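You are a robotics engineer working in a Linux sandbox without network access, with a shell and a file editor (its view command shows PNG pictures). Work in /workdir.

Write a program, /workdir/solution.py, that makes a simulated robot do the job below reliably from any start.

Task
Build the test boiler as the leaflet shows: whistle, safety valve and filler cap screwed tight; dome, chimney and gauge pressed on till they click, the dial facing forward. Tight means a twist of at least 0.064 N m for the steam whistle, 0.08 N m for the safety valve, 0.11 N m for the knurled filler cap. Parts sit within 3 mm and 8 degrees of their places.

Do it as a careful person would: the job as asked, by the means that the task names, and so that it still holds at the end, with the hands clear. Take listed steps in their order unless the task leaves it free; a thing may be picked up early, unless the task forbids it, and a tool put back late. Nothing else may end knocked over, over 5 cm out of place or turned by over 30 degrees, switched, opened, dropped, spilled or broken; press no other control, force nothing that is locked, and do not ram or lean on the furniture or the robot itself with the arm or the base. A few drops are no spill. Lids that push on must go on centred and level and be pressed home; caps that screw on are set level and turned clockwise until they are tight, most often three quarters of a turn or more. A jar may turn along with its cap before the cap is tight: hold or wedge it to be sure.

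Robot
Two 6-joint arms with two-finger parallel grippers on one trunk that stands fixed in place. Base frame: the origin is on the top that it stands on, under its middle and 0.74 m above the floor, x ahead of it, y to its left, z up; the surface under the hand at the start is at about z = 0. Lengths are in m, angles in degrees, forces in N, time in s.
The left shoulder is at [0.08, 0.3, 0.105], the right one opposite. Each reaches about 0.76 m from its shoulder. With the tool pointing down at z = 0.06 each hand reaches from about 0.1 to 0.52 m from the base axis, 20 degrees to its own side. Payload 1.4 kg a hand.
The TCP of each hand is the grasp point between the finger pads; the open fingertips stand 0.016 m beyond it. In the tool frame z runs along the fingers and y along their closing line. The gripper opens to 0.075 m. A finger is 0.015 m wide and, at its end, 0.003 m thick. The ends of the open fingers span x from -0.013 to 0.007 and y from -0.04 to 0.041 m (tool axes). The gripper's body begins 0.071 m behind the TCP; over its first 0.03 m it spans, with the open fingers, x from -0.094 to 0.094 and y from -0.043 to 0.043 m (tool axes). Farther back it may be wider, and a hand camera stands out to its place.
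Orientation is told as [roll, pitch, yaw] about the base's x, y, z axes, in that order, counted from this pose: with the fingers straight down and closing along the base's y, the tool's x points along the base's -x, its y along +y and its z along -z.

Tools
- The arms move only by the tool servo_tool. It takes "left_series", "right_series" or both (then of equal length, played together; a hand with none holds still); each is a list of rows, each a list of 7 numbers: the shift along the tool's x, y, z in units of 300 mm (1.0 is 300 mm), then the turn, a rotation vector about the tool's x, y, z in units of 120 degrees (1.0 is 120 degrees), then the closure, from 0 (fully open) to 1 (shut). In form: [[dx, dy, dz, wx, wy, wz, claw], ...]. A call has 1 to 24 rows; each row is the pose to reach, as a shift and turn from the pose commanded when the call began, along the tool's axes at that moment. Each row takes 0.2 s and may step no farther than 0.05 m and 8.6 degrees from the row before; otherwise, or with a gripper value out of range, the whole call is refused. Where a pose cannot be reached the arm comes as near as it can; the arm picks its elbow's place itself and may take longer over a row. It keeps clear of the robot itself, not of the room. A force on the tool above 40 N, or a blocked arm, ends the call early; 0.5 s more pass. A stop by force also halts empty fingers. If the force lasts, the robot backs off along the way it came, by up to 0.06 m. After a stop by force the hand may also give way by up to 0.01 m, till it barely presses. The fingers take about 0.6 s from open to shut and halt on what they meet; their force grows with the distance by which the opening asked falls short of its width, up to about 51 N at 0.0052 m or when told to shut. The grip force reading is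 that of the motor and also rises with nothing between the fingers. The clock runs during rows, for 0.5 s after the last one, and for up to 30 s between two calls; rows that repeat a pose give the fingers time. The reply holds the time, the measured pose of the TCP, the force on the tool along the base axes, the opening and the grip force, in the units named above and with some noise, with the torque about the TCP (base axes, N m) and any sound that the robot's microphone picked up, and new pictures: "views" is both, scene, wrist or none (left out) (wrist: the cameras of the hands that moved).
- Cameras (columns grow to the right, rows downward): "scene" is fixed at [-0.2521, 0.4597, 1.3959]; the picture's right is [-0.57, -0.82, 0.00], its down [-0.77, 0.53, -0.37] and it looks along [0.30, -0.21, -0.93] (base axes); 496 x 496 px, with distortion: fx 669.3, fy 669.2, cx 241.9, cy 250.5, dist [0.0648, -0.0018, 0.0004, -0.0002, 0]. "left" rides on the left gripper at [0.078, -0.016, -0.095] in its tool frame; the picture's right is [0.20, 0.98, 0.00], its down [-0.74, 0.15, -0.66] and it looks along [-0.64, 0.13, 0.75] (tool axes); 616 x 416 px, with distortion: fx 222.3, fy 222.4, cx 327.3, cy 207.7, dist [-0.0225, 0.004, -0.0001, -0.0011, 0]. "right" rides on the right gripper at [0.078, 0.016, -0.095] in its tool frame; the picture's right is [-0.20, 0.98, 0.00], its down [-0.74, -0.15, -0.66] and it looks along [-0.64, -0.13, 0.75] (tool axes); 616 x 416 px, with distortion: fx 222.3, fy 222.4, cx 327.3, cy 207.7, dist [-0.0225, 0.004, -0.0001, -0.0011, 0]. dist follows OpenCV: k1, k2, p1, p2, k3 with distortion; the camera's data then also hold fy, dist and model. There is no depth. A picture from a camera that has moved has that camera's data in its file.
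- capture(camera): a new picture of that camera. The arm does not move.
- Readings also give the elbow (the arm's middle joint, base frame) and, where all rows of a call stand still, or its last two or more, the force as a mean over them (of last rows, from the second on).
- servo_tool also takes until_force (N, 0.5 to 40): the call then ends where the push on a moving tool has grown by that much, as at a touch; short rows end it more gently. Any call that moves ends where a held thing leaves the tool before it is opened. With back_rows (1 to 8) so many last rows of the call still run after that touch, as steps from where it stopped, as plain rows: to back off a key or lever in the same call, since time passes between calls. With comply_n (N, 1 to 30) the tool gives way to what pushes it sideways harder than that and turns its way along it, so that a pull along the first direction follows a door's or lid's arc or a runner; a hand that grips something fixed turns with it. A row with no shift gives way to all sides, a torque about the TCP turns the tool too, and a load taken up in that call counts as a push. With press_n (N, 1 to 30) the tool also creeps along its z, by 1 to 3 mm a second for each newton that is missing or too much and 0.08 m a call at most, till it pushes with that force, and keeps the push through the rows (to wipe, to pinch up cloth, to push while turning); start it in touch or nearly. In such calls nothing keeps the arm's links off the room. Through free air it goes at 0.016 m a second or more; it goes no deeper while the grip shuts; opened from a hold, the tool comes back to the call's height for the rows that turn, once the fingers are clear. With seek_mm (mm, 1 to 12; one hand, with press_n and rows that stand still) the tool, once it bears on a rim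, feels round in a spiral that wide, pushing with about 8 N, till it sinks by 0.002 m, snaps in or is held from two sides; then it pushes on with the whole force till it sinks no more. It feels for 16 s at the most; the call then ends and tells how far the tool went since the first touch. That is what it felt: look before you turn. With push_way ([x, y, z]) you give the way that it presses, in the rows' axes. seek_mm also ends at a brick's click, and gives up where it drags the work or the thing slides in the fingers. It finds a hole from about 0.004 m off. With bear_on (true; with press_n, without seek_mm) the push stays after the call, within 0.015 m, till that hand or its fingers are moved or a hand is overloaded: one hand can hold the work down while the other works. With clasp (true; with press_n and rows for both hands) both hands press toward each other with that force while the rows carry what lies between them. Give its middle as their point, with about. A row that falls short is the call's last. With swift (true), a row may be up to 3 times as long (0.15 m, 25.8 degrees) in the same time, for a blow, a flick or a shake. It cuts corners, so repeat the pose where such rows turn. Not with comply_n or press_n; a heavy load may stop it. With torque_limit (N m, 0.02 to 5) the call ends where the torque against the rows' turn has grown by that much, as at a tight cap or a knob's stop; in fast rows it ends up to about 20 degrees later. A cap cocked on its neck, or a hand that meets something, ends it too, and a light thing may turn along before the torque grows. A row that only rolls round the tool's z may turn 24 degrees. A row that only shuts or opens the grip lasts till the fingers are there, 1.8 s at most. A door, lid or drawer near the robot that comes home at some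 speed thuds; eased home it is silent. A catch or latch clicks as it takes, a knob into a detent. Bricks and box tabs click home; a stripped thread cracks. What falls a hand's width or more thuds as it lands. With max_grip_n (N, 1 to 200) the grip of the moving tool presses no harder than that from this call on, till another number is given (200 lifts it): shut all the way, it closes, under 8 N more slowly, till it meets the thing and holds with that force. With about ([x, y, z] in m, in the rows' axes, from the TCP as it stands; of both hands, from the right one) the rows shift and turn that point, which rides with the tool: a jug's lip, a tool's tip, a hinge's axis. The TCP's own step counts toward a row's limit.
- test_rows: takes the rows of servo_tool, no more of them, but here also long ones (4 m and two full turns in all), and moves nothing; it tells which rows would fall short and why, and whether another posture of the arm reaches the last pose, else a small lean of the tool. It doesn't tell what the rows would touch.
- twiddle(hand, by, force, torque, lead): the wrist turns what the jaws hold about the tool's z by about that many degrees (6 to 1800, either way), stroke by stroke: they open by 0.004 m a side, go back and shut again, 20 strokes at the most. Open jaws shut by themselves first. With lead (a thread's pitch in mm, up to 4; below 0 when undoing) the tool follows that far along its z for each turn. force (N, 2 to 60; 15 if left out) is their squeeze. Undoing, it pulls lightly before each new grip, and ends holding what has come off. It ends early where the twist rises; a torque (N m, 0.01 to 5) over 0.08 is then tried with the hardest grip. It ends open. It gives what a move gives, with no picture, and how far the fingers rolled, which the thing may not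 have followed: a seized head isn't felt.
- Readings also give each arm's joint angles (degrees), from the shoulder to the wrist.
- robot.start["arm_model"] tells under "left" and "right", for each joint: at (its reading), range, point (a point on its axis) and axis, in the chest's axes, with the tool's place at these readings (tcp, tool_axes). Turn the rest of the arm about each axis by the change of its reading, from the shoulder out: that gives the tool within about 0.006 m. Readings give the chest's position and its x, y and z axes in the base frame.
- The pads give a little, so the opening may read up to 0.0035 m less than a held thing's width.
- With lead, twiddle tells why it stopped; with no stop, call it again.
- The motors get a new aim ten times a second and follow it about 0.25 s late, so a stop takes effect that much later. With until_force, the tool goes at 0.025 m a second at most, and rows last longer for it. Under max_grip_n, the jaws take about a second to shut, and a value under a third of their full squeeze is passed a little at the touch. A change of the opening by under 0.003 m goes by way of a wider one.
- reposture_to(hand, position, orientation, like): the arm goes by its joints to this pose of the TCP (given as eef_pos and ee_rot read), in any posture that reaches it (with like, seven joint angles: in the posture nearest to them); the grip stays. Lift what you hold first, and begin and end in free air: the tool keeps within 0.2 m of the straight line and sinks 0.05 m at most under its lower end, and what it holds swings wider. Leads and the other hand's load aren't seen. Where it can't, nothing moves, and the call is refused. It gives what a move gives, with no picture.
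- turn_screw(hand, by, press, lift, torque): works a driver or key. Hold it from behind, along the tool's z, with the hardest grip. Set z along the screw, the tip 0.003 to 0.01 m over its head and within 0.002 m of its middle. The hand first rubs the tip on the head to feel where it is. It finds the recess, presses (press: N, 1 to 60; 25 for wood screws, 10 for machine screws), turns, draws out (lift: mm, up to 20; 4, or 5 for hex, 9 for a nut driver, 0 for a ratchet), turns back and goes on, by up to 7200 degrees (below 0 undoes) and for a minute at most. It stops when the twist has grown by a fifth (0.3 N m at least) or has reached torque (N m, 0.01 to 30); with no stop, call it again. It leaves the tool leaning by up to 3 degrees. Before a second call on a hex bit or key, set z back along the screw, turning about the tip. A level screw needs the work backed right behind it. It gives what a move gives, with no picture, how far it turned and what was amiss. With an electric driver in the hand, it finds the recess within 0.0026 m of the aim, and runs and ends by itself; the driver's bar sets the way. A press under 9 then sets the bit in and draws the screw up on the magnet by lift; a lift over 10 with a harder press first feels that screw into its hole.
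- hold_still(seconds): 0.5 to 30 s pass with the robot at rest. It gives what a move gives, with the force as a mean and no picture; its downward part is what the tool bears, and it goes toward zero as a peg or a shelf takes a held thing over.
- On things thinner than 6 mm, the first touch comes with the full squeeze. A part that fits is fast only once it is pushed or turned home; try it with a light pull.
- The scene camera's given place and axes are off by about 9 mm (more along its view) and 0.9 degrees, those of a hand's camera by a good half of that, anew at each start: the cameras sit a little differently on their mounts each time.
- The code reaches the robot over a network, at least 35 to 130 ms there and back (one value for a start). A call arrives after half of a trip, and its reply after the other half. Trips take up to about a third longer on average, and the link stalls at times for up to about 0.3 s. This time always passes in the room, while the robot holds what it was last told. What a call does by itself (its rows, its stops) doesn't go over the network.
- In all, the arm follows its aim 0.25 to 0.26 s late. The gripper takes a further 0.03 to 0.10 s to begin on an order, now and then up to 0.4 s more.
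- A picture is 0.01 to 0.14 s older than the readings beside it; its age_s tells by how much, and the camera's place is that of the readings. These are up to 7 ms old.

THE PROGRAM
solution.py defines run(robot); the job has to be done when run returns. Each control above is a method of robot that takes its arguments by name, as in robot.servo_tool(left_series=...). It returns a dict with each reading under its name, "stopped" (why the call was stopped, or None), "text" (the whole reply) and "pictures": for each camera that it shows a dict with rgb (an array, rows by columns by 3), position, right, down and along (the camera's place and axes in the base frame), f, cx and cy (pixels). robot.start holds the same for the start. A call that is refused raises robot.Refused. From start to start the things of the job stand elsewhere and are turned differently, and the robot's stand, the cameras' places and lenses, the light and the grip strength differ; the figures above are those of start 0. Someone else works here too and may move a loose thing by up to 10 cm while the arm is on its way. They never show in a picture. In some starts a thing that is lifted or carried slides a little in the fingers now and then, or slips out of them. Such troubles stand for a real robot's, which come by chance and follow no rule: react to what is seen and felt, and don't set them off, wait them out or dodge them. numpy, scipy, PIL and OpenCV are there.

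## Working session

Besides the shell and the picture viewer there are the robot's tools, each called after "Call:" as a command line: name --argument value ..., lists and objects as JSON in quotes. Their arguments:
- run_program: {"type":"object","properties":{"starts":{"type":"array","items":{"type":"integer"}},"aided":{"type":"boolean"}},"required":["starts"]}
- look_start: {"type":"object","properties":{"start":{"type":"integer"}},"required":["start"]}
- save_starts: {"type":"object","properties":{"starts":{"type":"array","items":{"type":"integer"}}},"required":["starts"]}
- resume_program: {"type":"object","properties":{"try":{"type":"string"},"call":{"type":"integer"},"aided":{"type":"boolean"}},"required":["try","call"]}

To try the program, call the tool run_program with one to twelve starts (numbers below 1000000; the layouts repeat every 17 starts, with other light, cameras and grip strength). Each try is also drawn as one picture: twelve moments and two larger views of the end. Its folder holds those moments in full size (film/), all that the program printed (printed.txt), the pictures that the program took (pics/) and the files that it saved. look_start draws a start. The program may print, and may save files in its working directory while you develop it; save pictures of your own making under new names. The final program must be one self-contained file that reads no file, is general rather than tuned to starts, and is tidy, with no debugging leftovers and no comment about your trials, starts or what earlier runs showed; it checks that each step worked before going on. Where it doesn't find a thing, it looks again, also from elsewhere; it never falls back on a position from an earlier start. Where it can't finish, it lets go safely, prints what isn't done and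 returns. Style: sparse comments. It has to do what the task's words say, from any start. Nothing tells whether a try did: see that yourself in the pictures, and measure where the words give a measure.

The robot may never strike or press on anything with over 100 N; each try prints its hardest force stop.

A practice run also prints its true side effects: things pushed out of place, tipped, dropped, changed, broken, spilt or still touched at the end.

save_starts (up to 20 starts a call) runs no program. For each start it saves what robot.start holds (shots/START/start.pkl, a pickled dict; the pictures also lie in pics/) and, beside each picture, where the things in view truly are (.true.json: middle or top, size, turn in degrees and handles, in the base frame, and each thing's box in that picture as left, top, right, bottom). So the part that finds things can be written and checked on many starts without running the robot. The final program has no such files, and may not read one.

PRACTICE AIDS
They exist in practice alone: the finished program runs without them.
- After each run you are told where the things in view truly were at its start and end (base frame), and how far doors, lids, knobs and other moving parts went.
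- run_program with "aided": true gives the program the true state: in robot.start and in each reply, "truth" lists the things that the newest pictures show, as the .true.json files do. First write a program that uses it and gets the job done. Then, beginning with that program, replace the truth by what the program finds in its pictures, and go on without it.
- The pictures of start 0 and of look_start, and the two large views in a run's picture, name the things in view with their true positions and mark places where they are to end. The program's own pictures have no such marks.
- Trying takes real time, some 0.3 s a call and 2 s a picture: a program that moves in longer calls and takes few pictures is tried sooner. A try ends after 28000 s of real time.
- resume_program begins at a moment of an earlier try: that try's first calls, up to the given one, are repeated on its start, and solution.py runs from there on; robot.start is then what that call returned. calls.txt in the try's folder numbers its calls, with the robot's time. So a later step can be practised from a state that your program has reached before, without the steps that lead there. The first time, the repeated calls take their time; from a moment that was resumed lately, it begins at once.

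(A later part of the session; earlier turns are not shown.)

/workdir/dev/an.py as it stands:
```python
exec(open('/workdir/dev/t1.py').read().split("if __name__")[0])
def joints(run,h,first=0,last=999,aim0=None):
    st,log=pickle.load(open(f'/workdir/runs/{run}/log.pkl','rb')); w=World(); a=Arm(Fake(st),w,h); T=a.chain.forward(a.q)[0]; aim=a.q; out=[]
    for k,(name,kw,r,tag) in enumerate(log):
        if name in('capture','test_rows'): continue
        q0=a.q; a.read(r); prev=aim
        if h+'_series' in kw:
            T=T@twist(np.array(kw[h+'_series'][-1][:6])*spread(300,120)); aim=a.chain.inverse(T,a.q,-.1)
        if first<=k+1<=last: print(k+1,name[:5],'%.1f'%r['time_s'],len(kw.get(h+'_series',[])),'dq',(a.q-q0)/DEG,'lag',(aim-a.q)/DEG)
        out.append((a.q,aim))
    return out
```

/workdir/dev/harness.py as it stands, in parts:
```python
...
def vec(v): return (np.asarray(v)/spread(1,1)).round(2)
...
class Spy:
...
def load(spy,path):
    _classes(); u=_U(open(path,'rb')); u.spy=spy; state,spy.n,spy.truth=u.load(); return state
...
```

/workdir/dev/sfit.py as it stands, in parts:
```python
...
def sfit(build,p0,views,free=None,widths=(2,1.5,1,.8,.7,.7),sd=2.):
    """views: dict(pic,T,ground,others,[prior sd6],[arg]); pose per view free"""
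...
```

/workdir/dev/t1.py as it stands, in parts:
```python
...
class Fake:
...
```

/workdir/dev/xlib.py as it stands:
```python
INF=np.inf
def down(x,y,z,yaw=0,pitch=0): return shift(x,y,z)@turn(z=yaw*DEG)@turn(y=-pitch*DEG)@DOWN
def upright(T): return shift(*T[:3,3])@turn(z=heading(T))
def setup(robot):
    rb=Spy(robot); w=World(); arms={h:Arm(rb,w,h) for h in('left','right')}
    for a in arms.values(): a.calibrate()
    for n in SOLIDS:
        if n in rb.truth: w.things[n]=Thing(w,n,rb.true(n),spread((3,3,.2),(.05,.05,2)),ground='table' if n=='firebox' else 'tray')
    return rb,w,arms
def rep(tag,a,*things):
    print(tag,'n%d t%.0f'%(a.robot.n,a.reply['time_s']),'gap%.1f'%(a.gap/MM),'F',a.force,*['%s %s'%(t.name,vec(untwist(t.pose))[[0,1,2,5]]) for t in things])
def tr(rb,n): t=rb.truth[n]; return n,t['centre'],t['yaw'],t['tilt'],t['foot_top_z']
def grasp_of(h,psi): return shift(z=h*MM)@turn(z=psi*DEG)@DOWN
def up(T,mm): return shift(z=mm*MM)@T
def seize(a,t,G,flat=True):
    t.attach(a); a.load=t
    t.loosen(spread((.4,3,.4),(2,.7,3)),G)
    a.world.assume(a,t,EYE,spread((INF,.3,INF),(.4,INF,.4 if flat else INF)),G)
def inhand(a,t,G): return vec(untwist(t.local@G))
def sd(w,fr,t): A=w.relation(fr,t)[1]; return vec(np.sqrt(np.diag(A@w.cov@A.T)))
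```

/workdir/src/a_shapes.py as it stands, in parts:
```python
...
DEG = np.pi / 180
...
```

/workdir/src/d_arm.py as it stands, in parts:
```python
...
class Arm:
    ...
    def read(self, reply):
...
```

View /workdir/v/a.png

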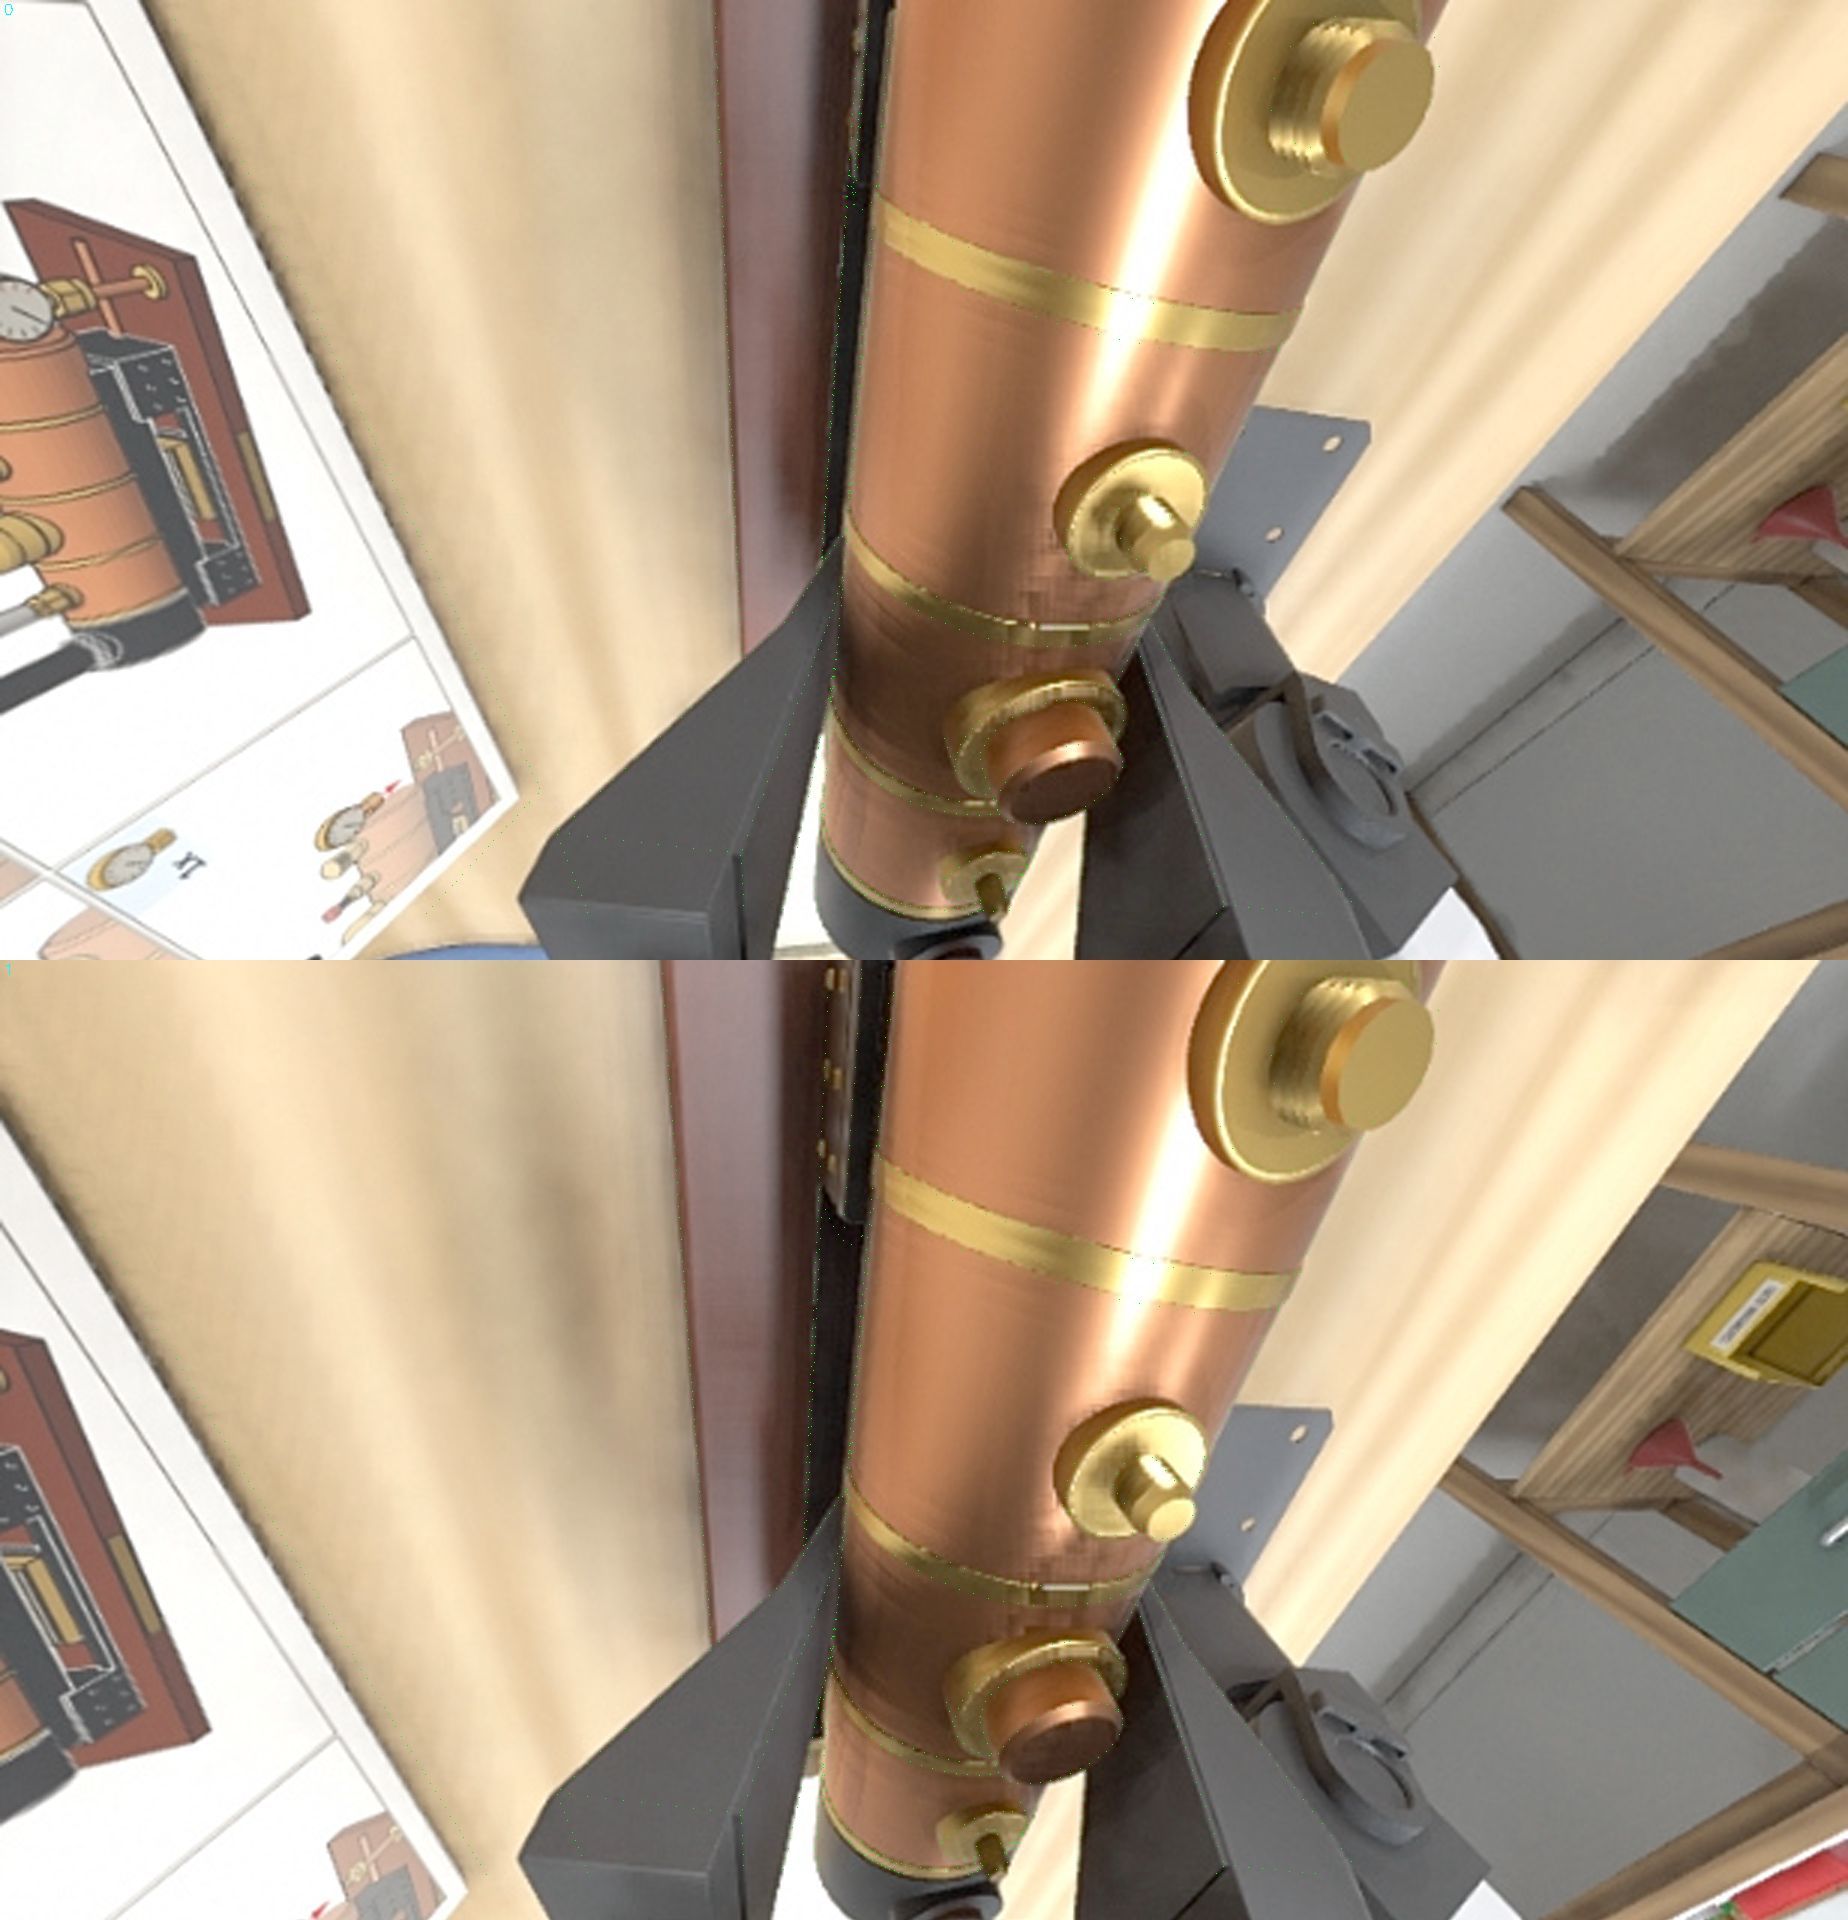

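View /workdir/v/b.png

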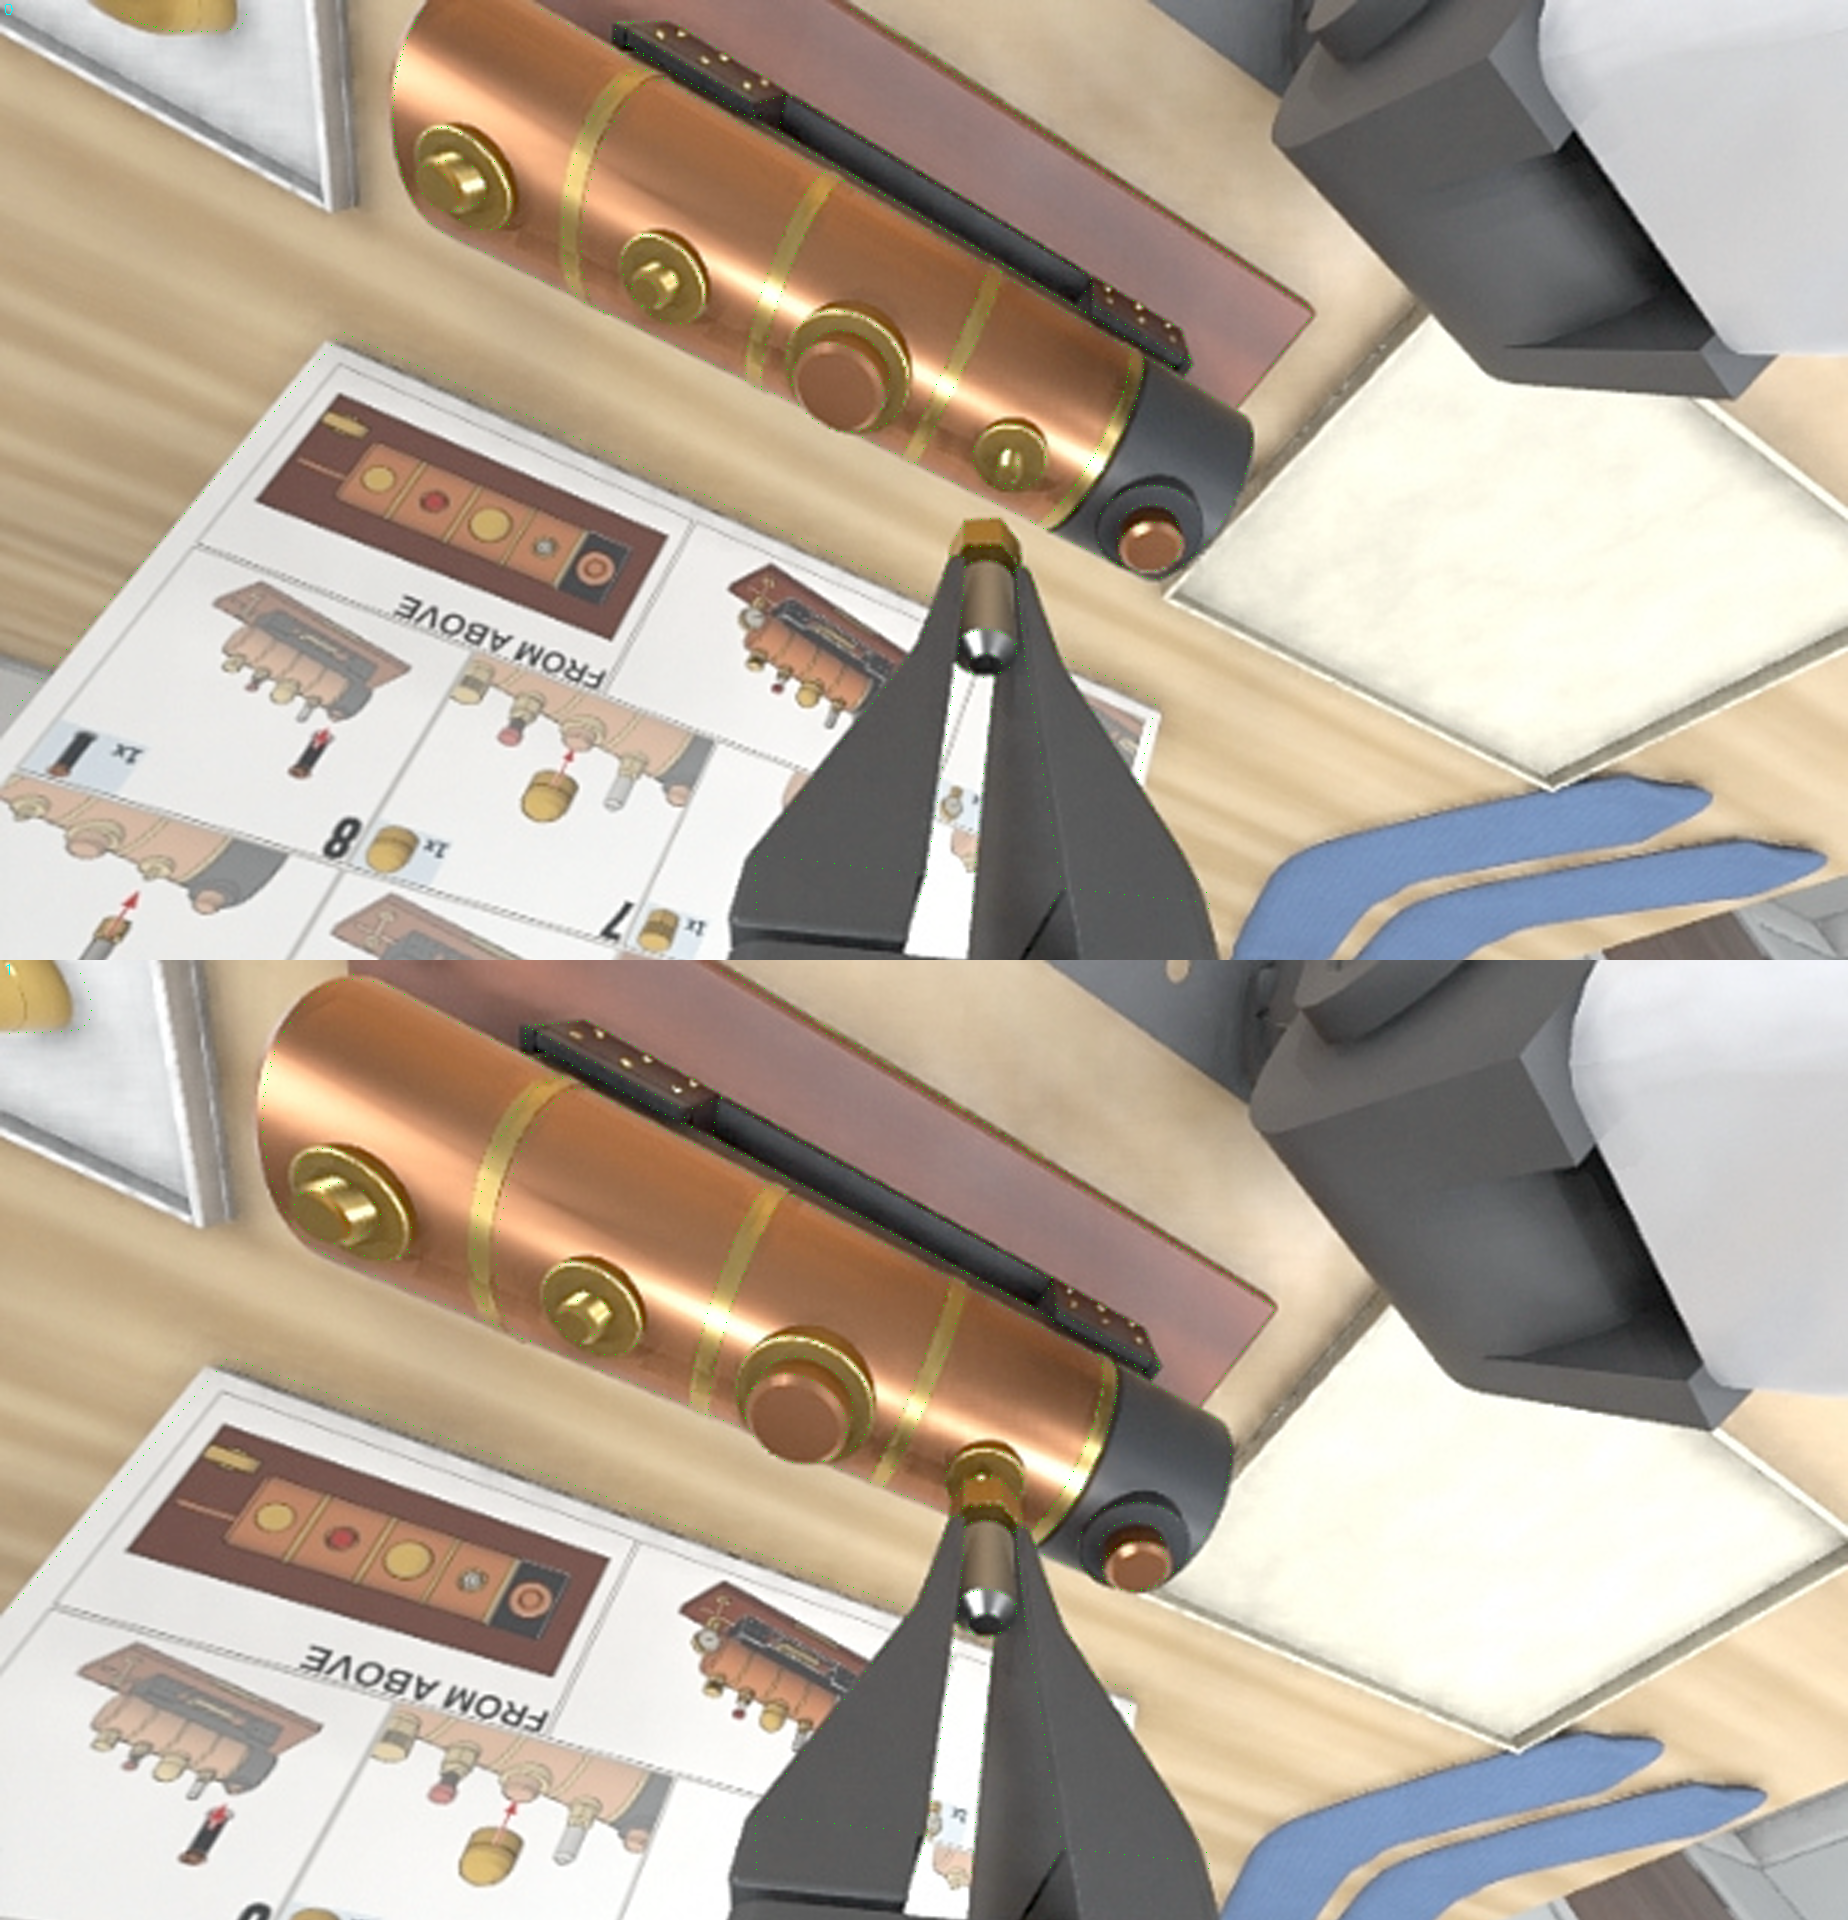

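```bash
cd /workdir && export OMP_NUM_THREADS=1 && cat > /tmp/t.py <<'E'
exec(open('/workdir/dev/sfit.py').read())
st,log=pickle.load(open('/workdir/runs/027_start34/log.pkl','rb'))
for k,(c,kw,r,tag) in enumerate(log):
    if c=='servo_tool' and k>174 and k+1<len(log) and log[k+1][3]=='dipped':
        t=[t for t in log[k+1][2].get('truth',[]) or [] if 'whistle' in t['name']]
        print(k+1,r['left_eef_pos'],r['left_ee_rot'],r['left_wrist_force'],r['left_moment'],t and (t[0]['centre'],t[0]['foot_top_z']))
E
python3 /tmp/t.py; grep -h -E "valve|held" runs/025_start*/dbg.txt | cut -c1-110 | grep -A1 -E "PLAN valve" | head -30
```

```text
177 [0.1875, 0.2454, 0.1371] [-0.6, 0.4, 13.8] [-1.0, 1.9, 5.4] [-0.19, -0.27, 0.02] ([0.187, 0.249, 0.127], [0.107, 0.147])
182 [0.1875, 0.2462, 0.1372] [-0.7, 0.6, 13.8] [-2.3, 1.5, 6.7] [-0.14, -0.28, 0.02] ([0.187, 0.249, 0.127], [0.107, 0.147])
191 [0.1889, 0.2458, 0.1405] [-1.1, 0.5, 13.8] [-0.9, 0.4, 9.2] [0.05, 0.01, -0.04] ([0.188, 0.249, 0.13], [0.111, 0.15])
198 [0.1861, 0.2453, 0.1371] [-1.0, 0.2, 13.6] [-2.3, 1.6, 4.0] [-0.18, -0.22, 0.0] ([0.186, 0.249, 0.127], [0.107, 0.146])
203 [0.187, 0.2465, 0.1369] [-0.9, 0.7, 13.9] [-2.2, 0.5, 4.7] [-0.14, -0.24, 0.01] ([0.186, 0.25, 0.127], [0.107, 0.146])
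212 [0.1874, 0.2451, 0.1403] [-1.1, 0.6, 13.7] [-0.6, 0.7, 8.6] [-0.01, -0.02, 0.0] ([0.187, 0.248, 0.13], [0.111, 0.15])
221 [0.1884, 0.2471, 0.1402] [-0.9, 0.6, 14.0] [-0.5, 0.0, 8.3] [0.0, 0.0, 0.01] ([0.187, 0.25, 0.13], [0.111, 0.15])
229 [0.1856, 0.2452, 0.1405] [-1.1, 0.5, 13.9] [-0.8, -0.9, 8.2] [0.09, -0.05, -0.01] ([0.185, 0.248, 0.13], [0.111, 0.15])
236 [0.1853, 0.246, 0.1371] [-1.1, 0.4, 13.8] [-1.8, 2.1, 3.0] [-0.15, -0.26, 0.01] ([0.184, 0.249, 0.127], [0.107, 0.146])
245 [0.1879, 0.2454, 0.1404] [-1.0, 0.5, 13.6] [-0.3, -0.7, 6.6] [0.05, 0.02, -0.01] ([0.187, 0.248, 0.13], [0.111, 0.15])
n36 t96 l g65.6 F[-1  2 -2] PLAN valve [   0.      0.     29.     23.49 -178.46   -0.  ] 29.999999999999996 re
n54 t135 l g12.6 F[0 1 0] held [0.32 n180 s0.6] [ 2.08  0.02  0.11 -0.    0.38 -0.17]
--
n37 t96 l g65.8 F[ 0  0 -1] PLAN valve [   0.      0.     29.     23.49 -178.46   -0.  ] 29.999999999999996 re
n56 t134 l g16.4 F[ 0  2 -1] held [0.38 n204 s0.9] [-2.73  0.18 -4.9   0.14 -0.9  -0.07]
--
n38 t72 r g66.3 F[ 1 -2 -1] PLAN valve [   0.      0.     29.     46.59 -173.87   -0.  ] 90.0 real 88
n52 t91 r g12.6 F[-1  1  4] held [0.42 n174 s0.6] [-0.06  0.08 -0.25 -0.04 -0.05 -0.52]
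```

```bash
cd /workdir && export OMP_NUM_THREADS=1 && cat > /tmp/t.py <<'E'
exec(open('/workdir/dev/sfit.py').read())
for run,h,rng in(('027_start34','left',(33,38)),('027_start34','left',(67,74)),('027_start44','right',(30,37)),('027_start44','right',(149,156))):
    st,log=pickle.load(open(f'/workdir/runs/{run}/log.pkl','rb'))
    for k in range(*rng):
        c,kw,r,tag=log[k]
        if c=='servo_tool': print(k+1,len(kw[h+'_series']),r[h+'_eef_pos'],r[h+'_joint angles'],r[h+'_finger_gap'],r[h+'_wrist_force'])
    print()
for run,i in(('027_start34',0),('027_start44',1)):
    st,log=pickle.load(open(f'/workdir/runs/{run}/log.pkl','rb')); rb=Spy(Fake(st)); job,step=load(rb,f'/workdir/runs/{run}/whistle_held.ck'); a=job.arms[i]
    sd=np.sqrt(np.diag(job.world.cov)[a.slot]); print((a.errors[:30]/DEG).reshape(5,6)); print((sd[:30]/DEG).reshape(5,6)); print(vec(a.errors[30:36]),vec(a.errors[36:42]),vec(a.errors[42:]),'drag',a.drag/DEG,{n:round(t.swell.value,4) for n,t in job.things.items()})
E
python3 /tmp/t.py
```

```text
34 5 [0.1229, 0.4597, 0.0238] [-73.0, -8.9, 0.0, 136.4, 51.8, 89.6, 16.2] 0.0481 [0.4, 0.2, 1.8]
36 3 [0.1229, 0.4595, 0.0234] [-73.0, -8.9, 0.0, 136.5, 51.6, 89.5, 16.1] 0.0297 [1.7, -0.2, 4.5]
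38 6 [0.1237, 0.4596, 0.043] [-72.8, -10.4, 0.0, 132.9, 56.9, 89.5, 16.2] 0.0297 [-0.2, -0.1, -1.6]

68 5 [0.1996, 0.5044, 0.0428] [-52.6, 13.4, 0.0, 110.1, 65.3, 103.8, 38.2] 0.0744 [-0.9, 1.4, 1.4]
70 23 [0.201, 0.5048, 0.042] [-52.2, 14.2, 0.0, 109.6, 65.7, 104.1, 38.3] 0.0744 [-0.7, -0.1, -0.2]
72 3 [0.2009, 0.5047, 0.0421] [-52.2, 14.2, 0.0, 109.6, 65.7, 104.1, 38.3] 0.0557 [-0.3, -1.9, -1.0]
74 6 [0.2007, 0.5044, 0.0598] [-52.2, 13.4, 0.0, 106.5, 70.1, 104.1, 38.3] 0.0557 [0.1, -0.2, -7.7]

31 5 [0.1407, 0.0468, 0.0288] [78.5, 29.4, 0.0, 89.3, 60.1, 89.3, -15.6] 0.0479 [0.3, 0.9, 1.4]
33 23 [0.139, 0.0474, 0.0276] [78.5, 29.4, 0.0, 89.6, 59.7, 88.8, -15.8] 0.0479 [0.3, -1.0, 0.2]
35 3 [0.1392, 0.0474, 0.0276] [78.4, 29.4, 0.0, 89.6, 59.7, 88.7, -15.8] 0.0293 [-0.5, -0.7, -0.4]
37 6 [0.1405, 0.0446, 0.0414] [78.2, 29.3, 0.0, 86.7, 63.9, 88.7, -15.9] 0.0293 [-0.3, -0.2, -2.0]

150 8 [0.14, -0.4608, 0.0427] [-65.5, -7.1, 0.0, 130.4, 57.4, 91.3, 13.0] 0.0295 [0.5, 1.3, 2.2]
152 5 [0.1416, -0.4608, 0.0293] [-65.2, -5.9, 0.0, 132.6, 53.8, 91.1, 13.2] 0.0295 [0.3, 0.4, 1.3]
154 3 [0.1421, -0.4604, 0.0289] [-65.2, -5.7, 0.0, 132.6, 53.8, 91.0, 13.2] 0.0129 [0.1, -0.4, 4.7]
156 7 [0.1441, -0.4599, 0.0535] [-64.6, -7.4, 0.0, 128.1, 60.2, 91.1, 13.7] 0.0129 [-0.7, -1.4, -1.4]

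[[ 0.02 -0.13  0.53  2.16  0.32  0.98]
 [ 0.   -0.64  2.24 -5.42 -0.54  0.  ]
 [-0.16 -0.01 -0.03 -0.08 -0.1  -0.06]
 [-0.47  0.12  0.05  0.19  0.04 -0.04]
 [ 0.18 -0.06 -0.07 -0.08  0.33 -0.38]]
[[0.58 0.72 0.78 0.62 0.46 0.94]
 [4.58 2.1  2.87 3.8  4.57 4.58]
 [0.03 0.03 0.02 0.02 0.03 0.04]
 [0.35 0.41 0.39 0.42 0.44 0.26]
 [0.42 0.44 0.32 0.38 0.4  0.33]]
[  9.03   1.08 -11.09   0.24  -0.23  -0.05] [ 3.23 -0.55 -8.7  -0.08 -0.15 -0.31] [-0.01  0.14 -0.12  0.01  0.02 -0.  ] drag [0.56 0.82 1.06 0.94 0.71 0.71] {'leaflet': np.float64(0.0), 'firebox': np.float64(-0.0058), 'barrel': np.float64(-0.0023), 'burner': np.float64(0.0075), 'whistle': np.float64(0.001), 'valve': np.float64(0.0), 'cap': np.float64(0.0), 'dome': np.float64(0.0), 'chimney': np.float64(0.0), 'gauge': np.float64(0.0)}
[[-0.18 -0.88  1.71 -0.73 -1.02  1.41]
 [ 0.   -3.    4.08 -3.65 -0.45  0.  ]
 [-0.09 -0.03 -0.01 -0.1  -0.08  0.01]
 [-0.08  0.31 -0.   -0.19 -0.1  -0.08]
 [ 0.14  0.16 -0.43  0.1   0.28  0.09]]
[[0.69 0.84 0.71 0.64 0.57 1.08]
 [4.58 1.97 2.88 4.26 4.58 4.58]
 [0.02 0.02 0.01 0.02 0.02 0.03]
 [0.41 0.42 0.33 0.42 0.44 0.44]
 [0.44 0.42 0.3  0.36 0.44 0.44]]
[ 0.25 -3.66 -7.75 -0.36 -1.43 -0.09] [-1.93  1.   -7.48  0.99  0.05  0.45] [ 0.2  -0.04  0.58  0.02 -0.1  -0.  ] drag [0.37 0.81 1.09 1.04 0.79 0.47] {'leaflet': np.float64(0.0), 'firebox': np.float64(0.0002), 'barrel': np.float64(-0.0028), 'burner': np.float64(0.0098), 'whistle': np.float64(-0.0017), 'valve': np.float64(0.0), 'cap': np.float64(0.0), 'dome': np.float64(0.0), 'chimney': np.float64(0.0), 'gauge': np.float64(0.0)}
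```

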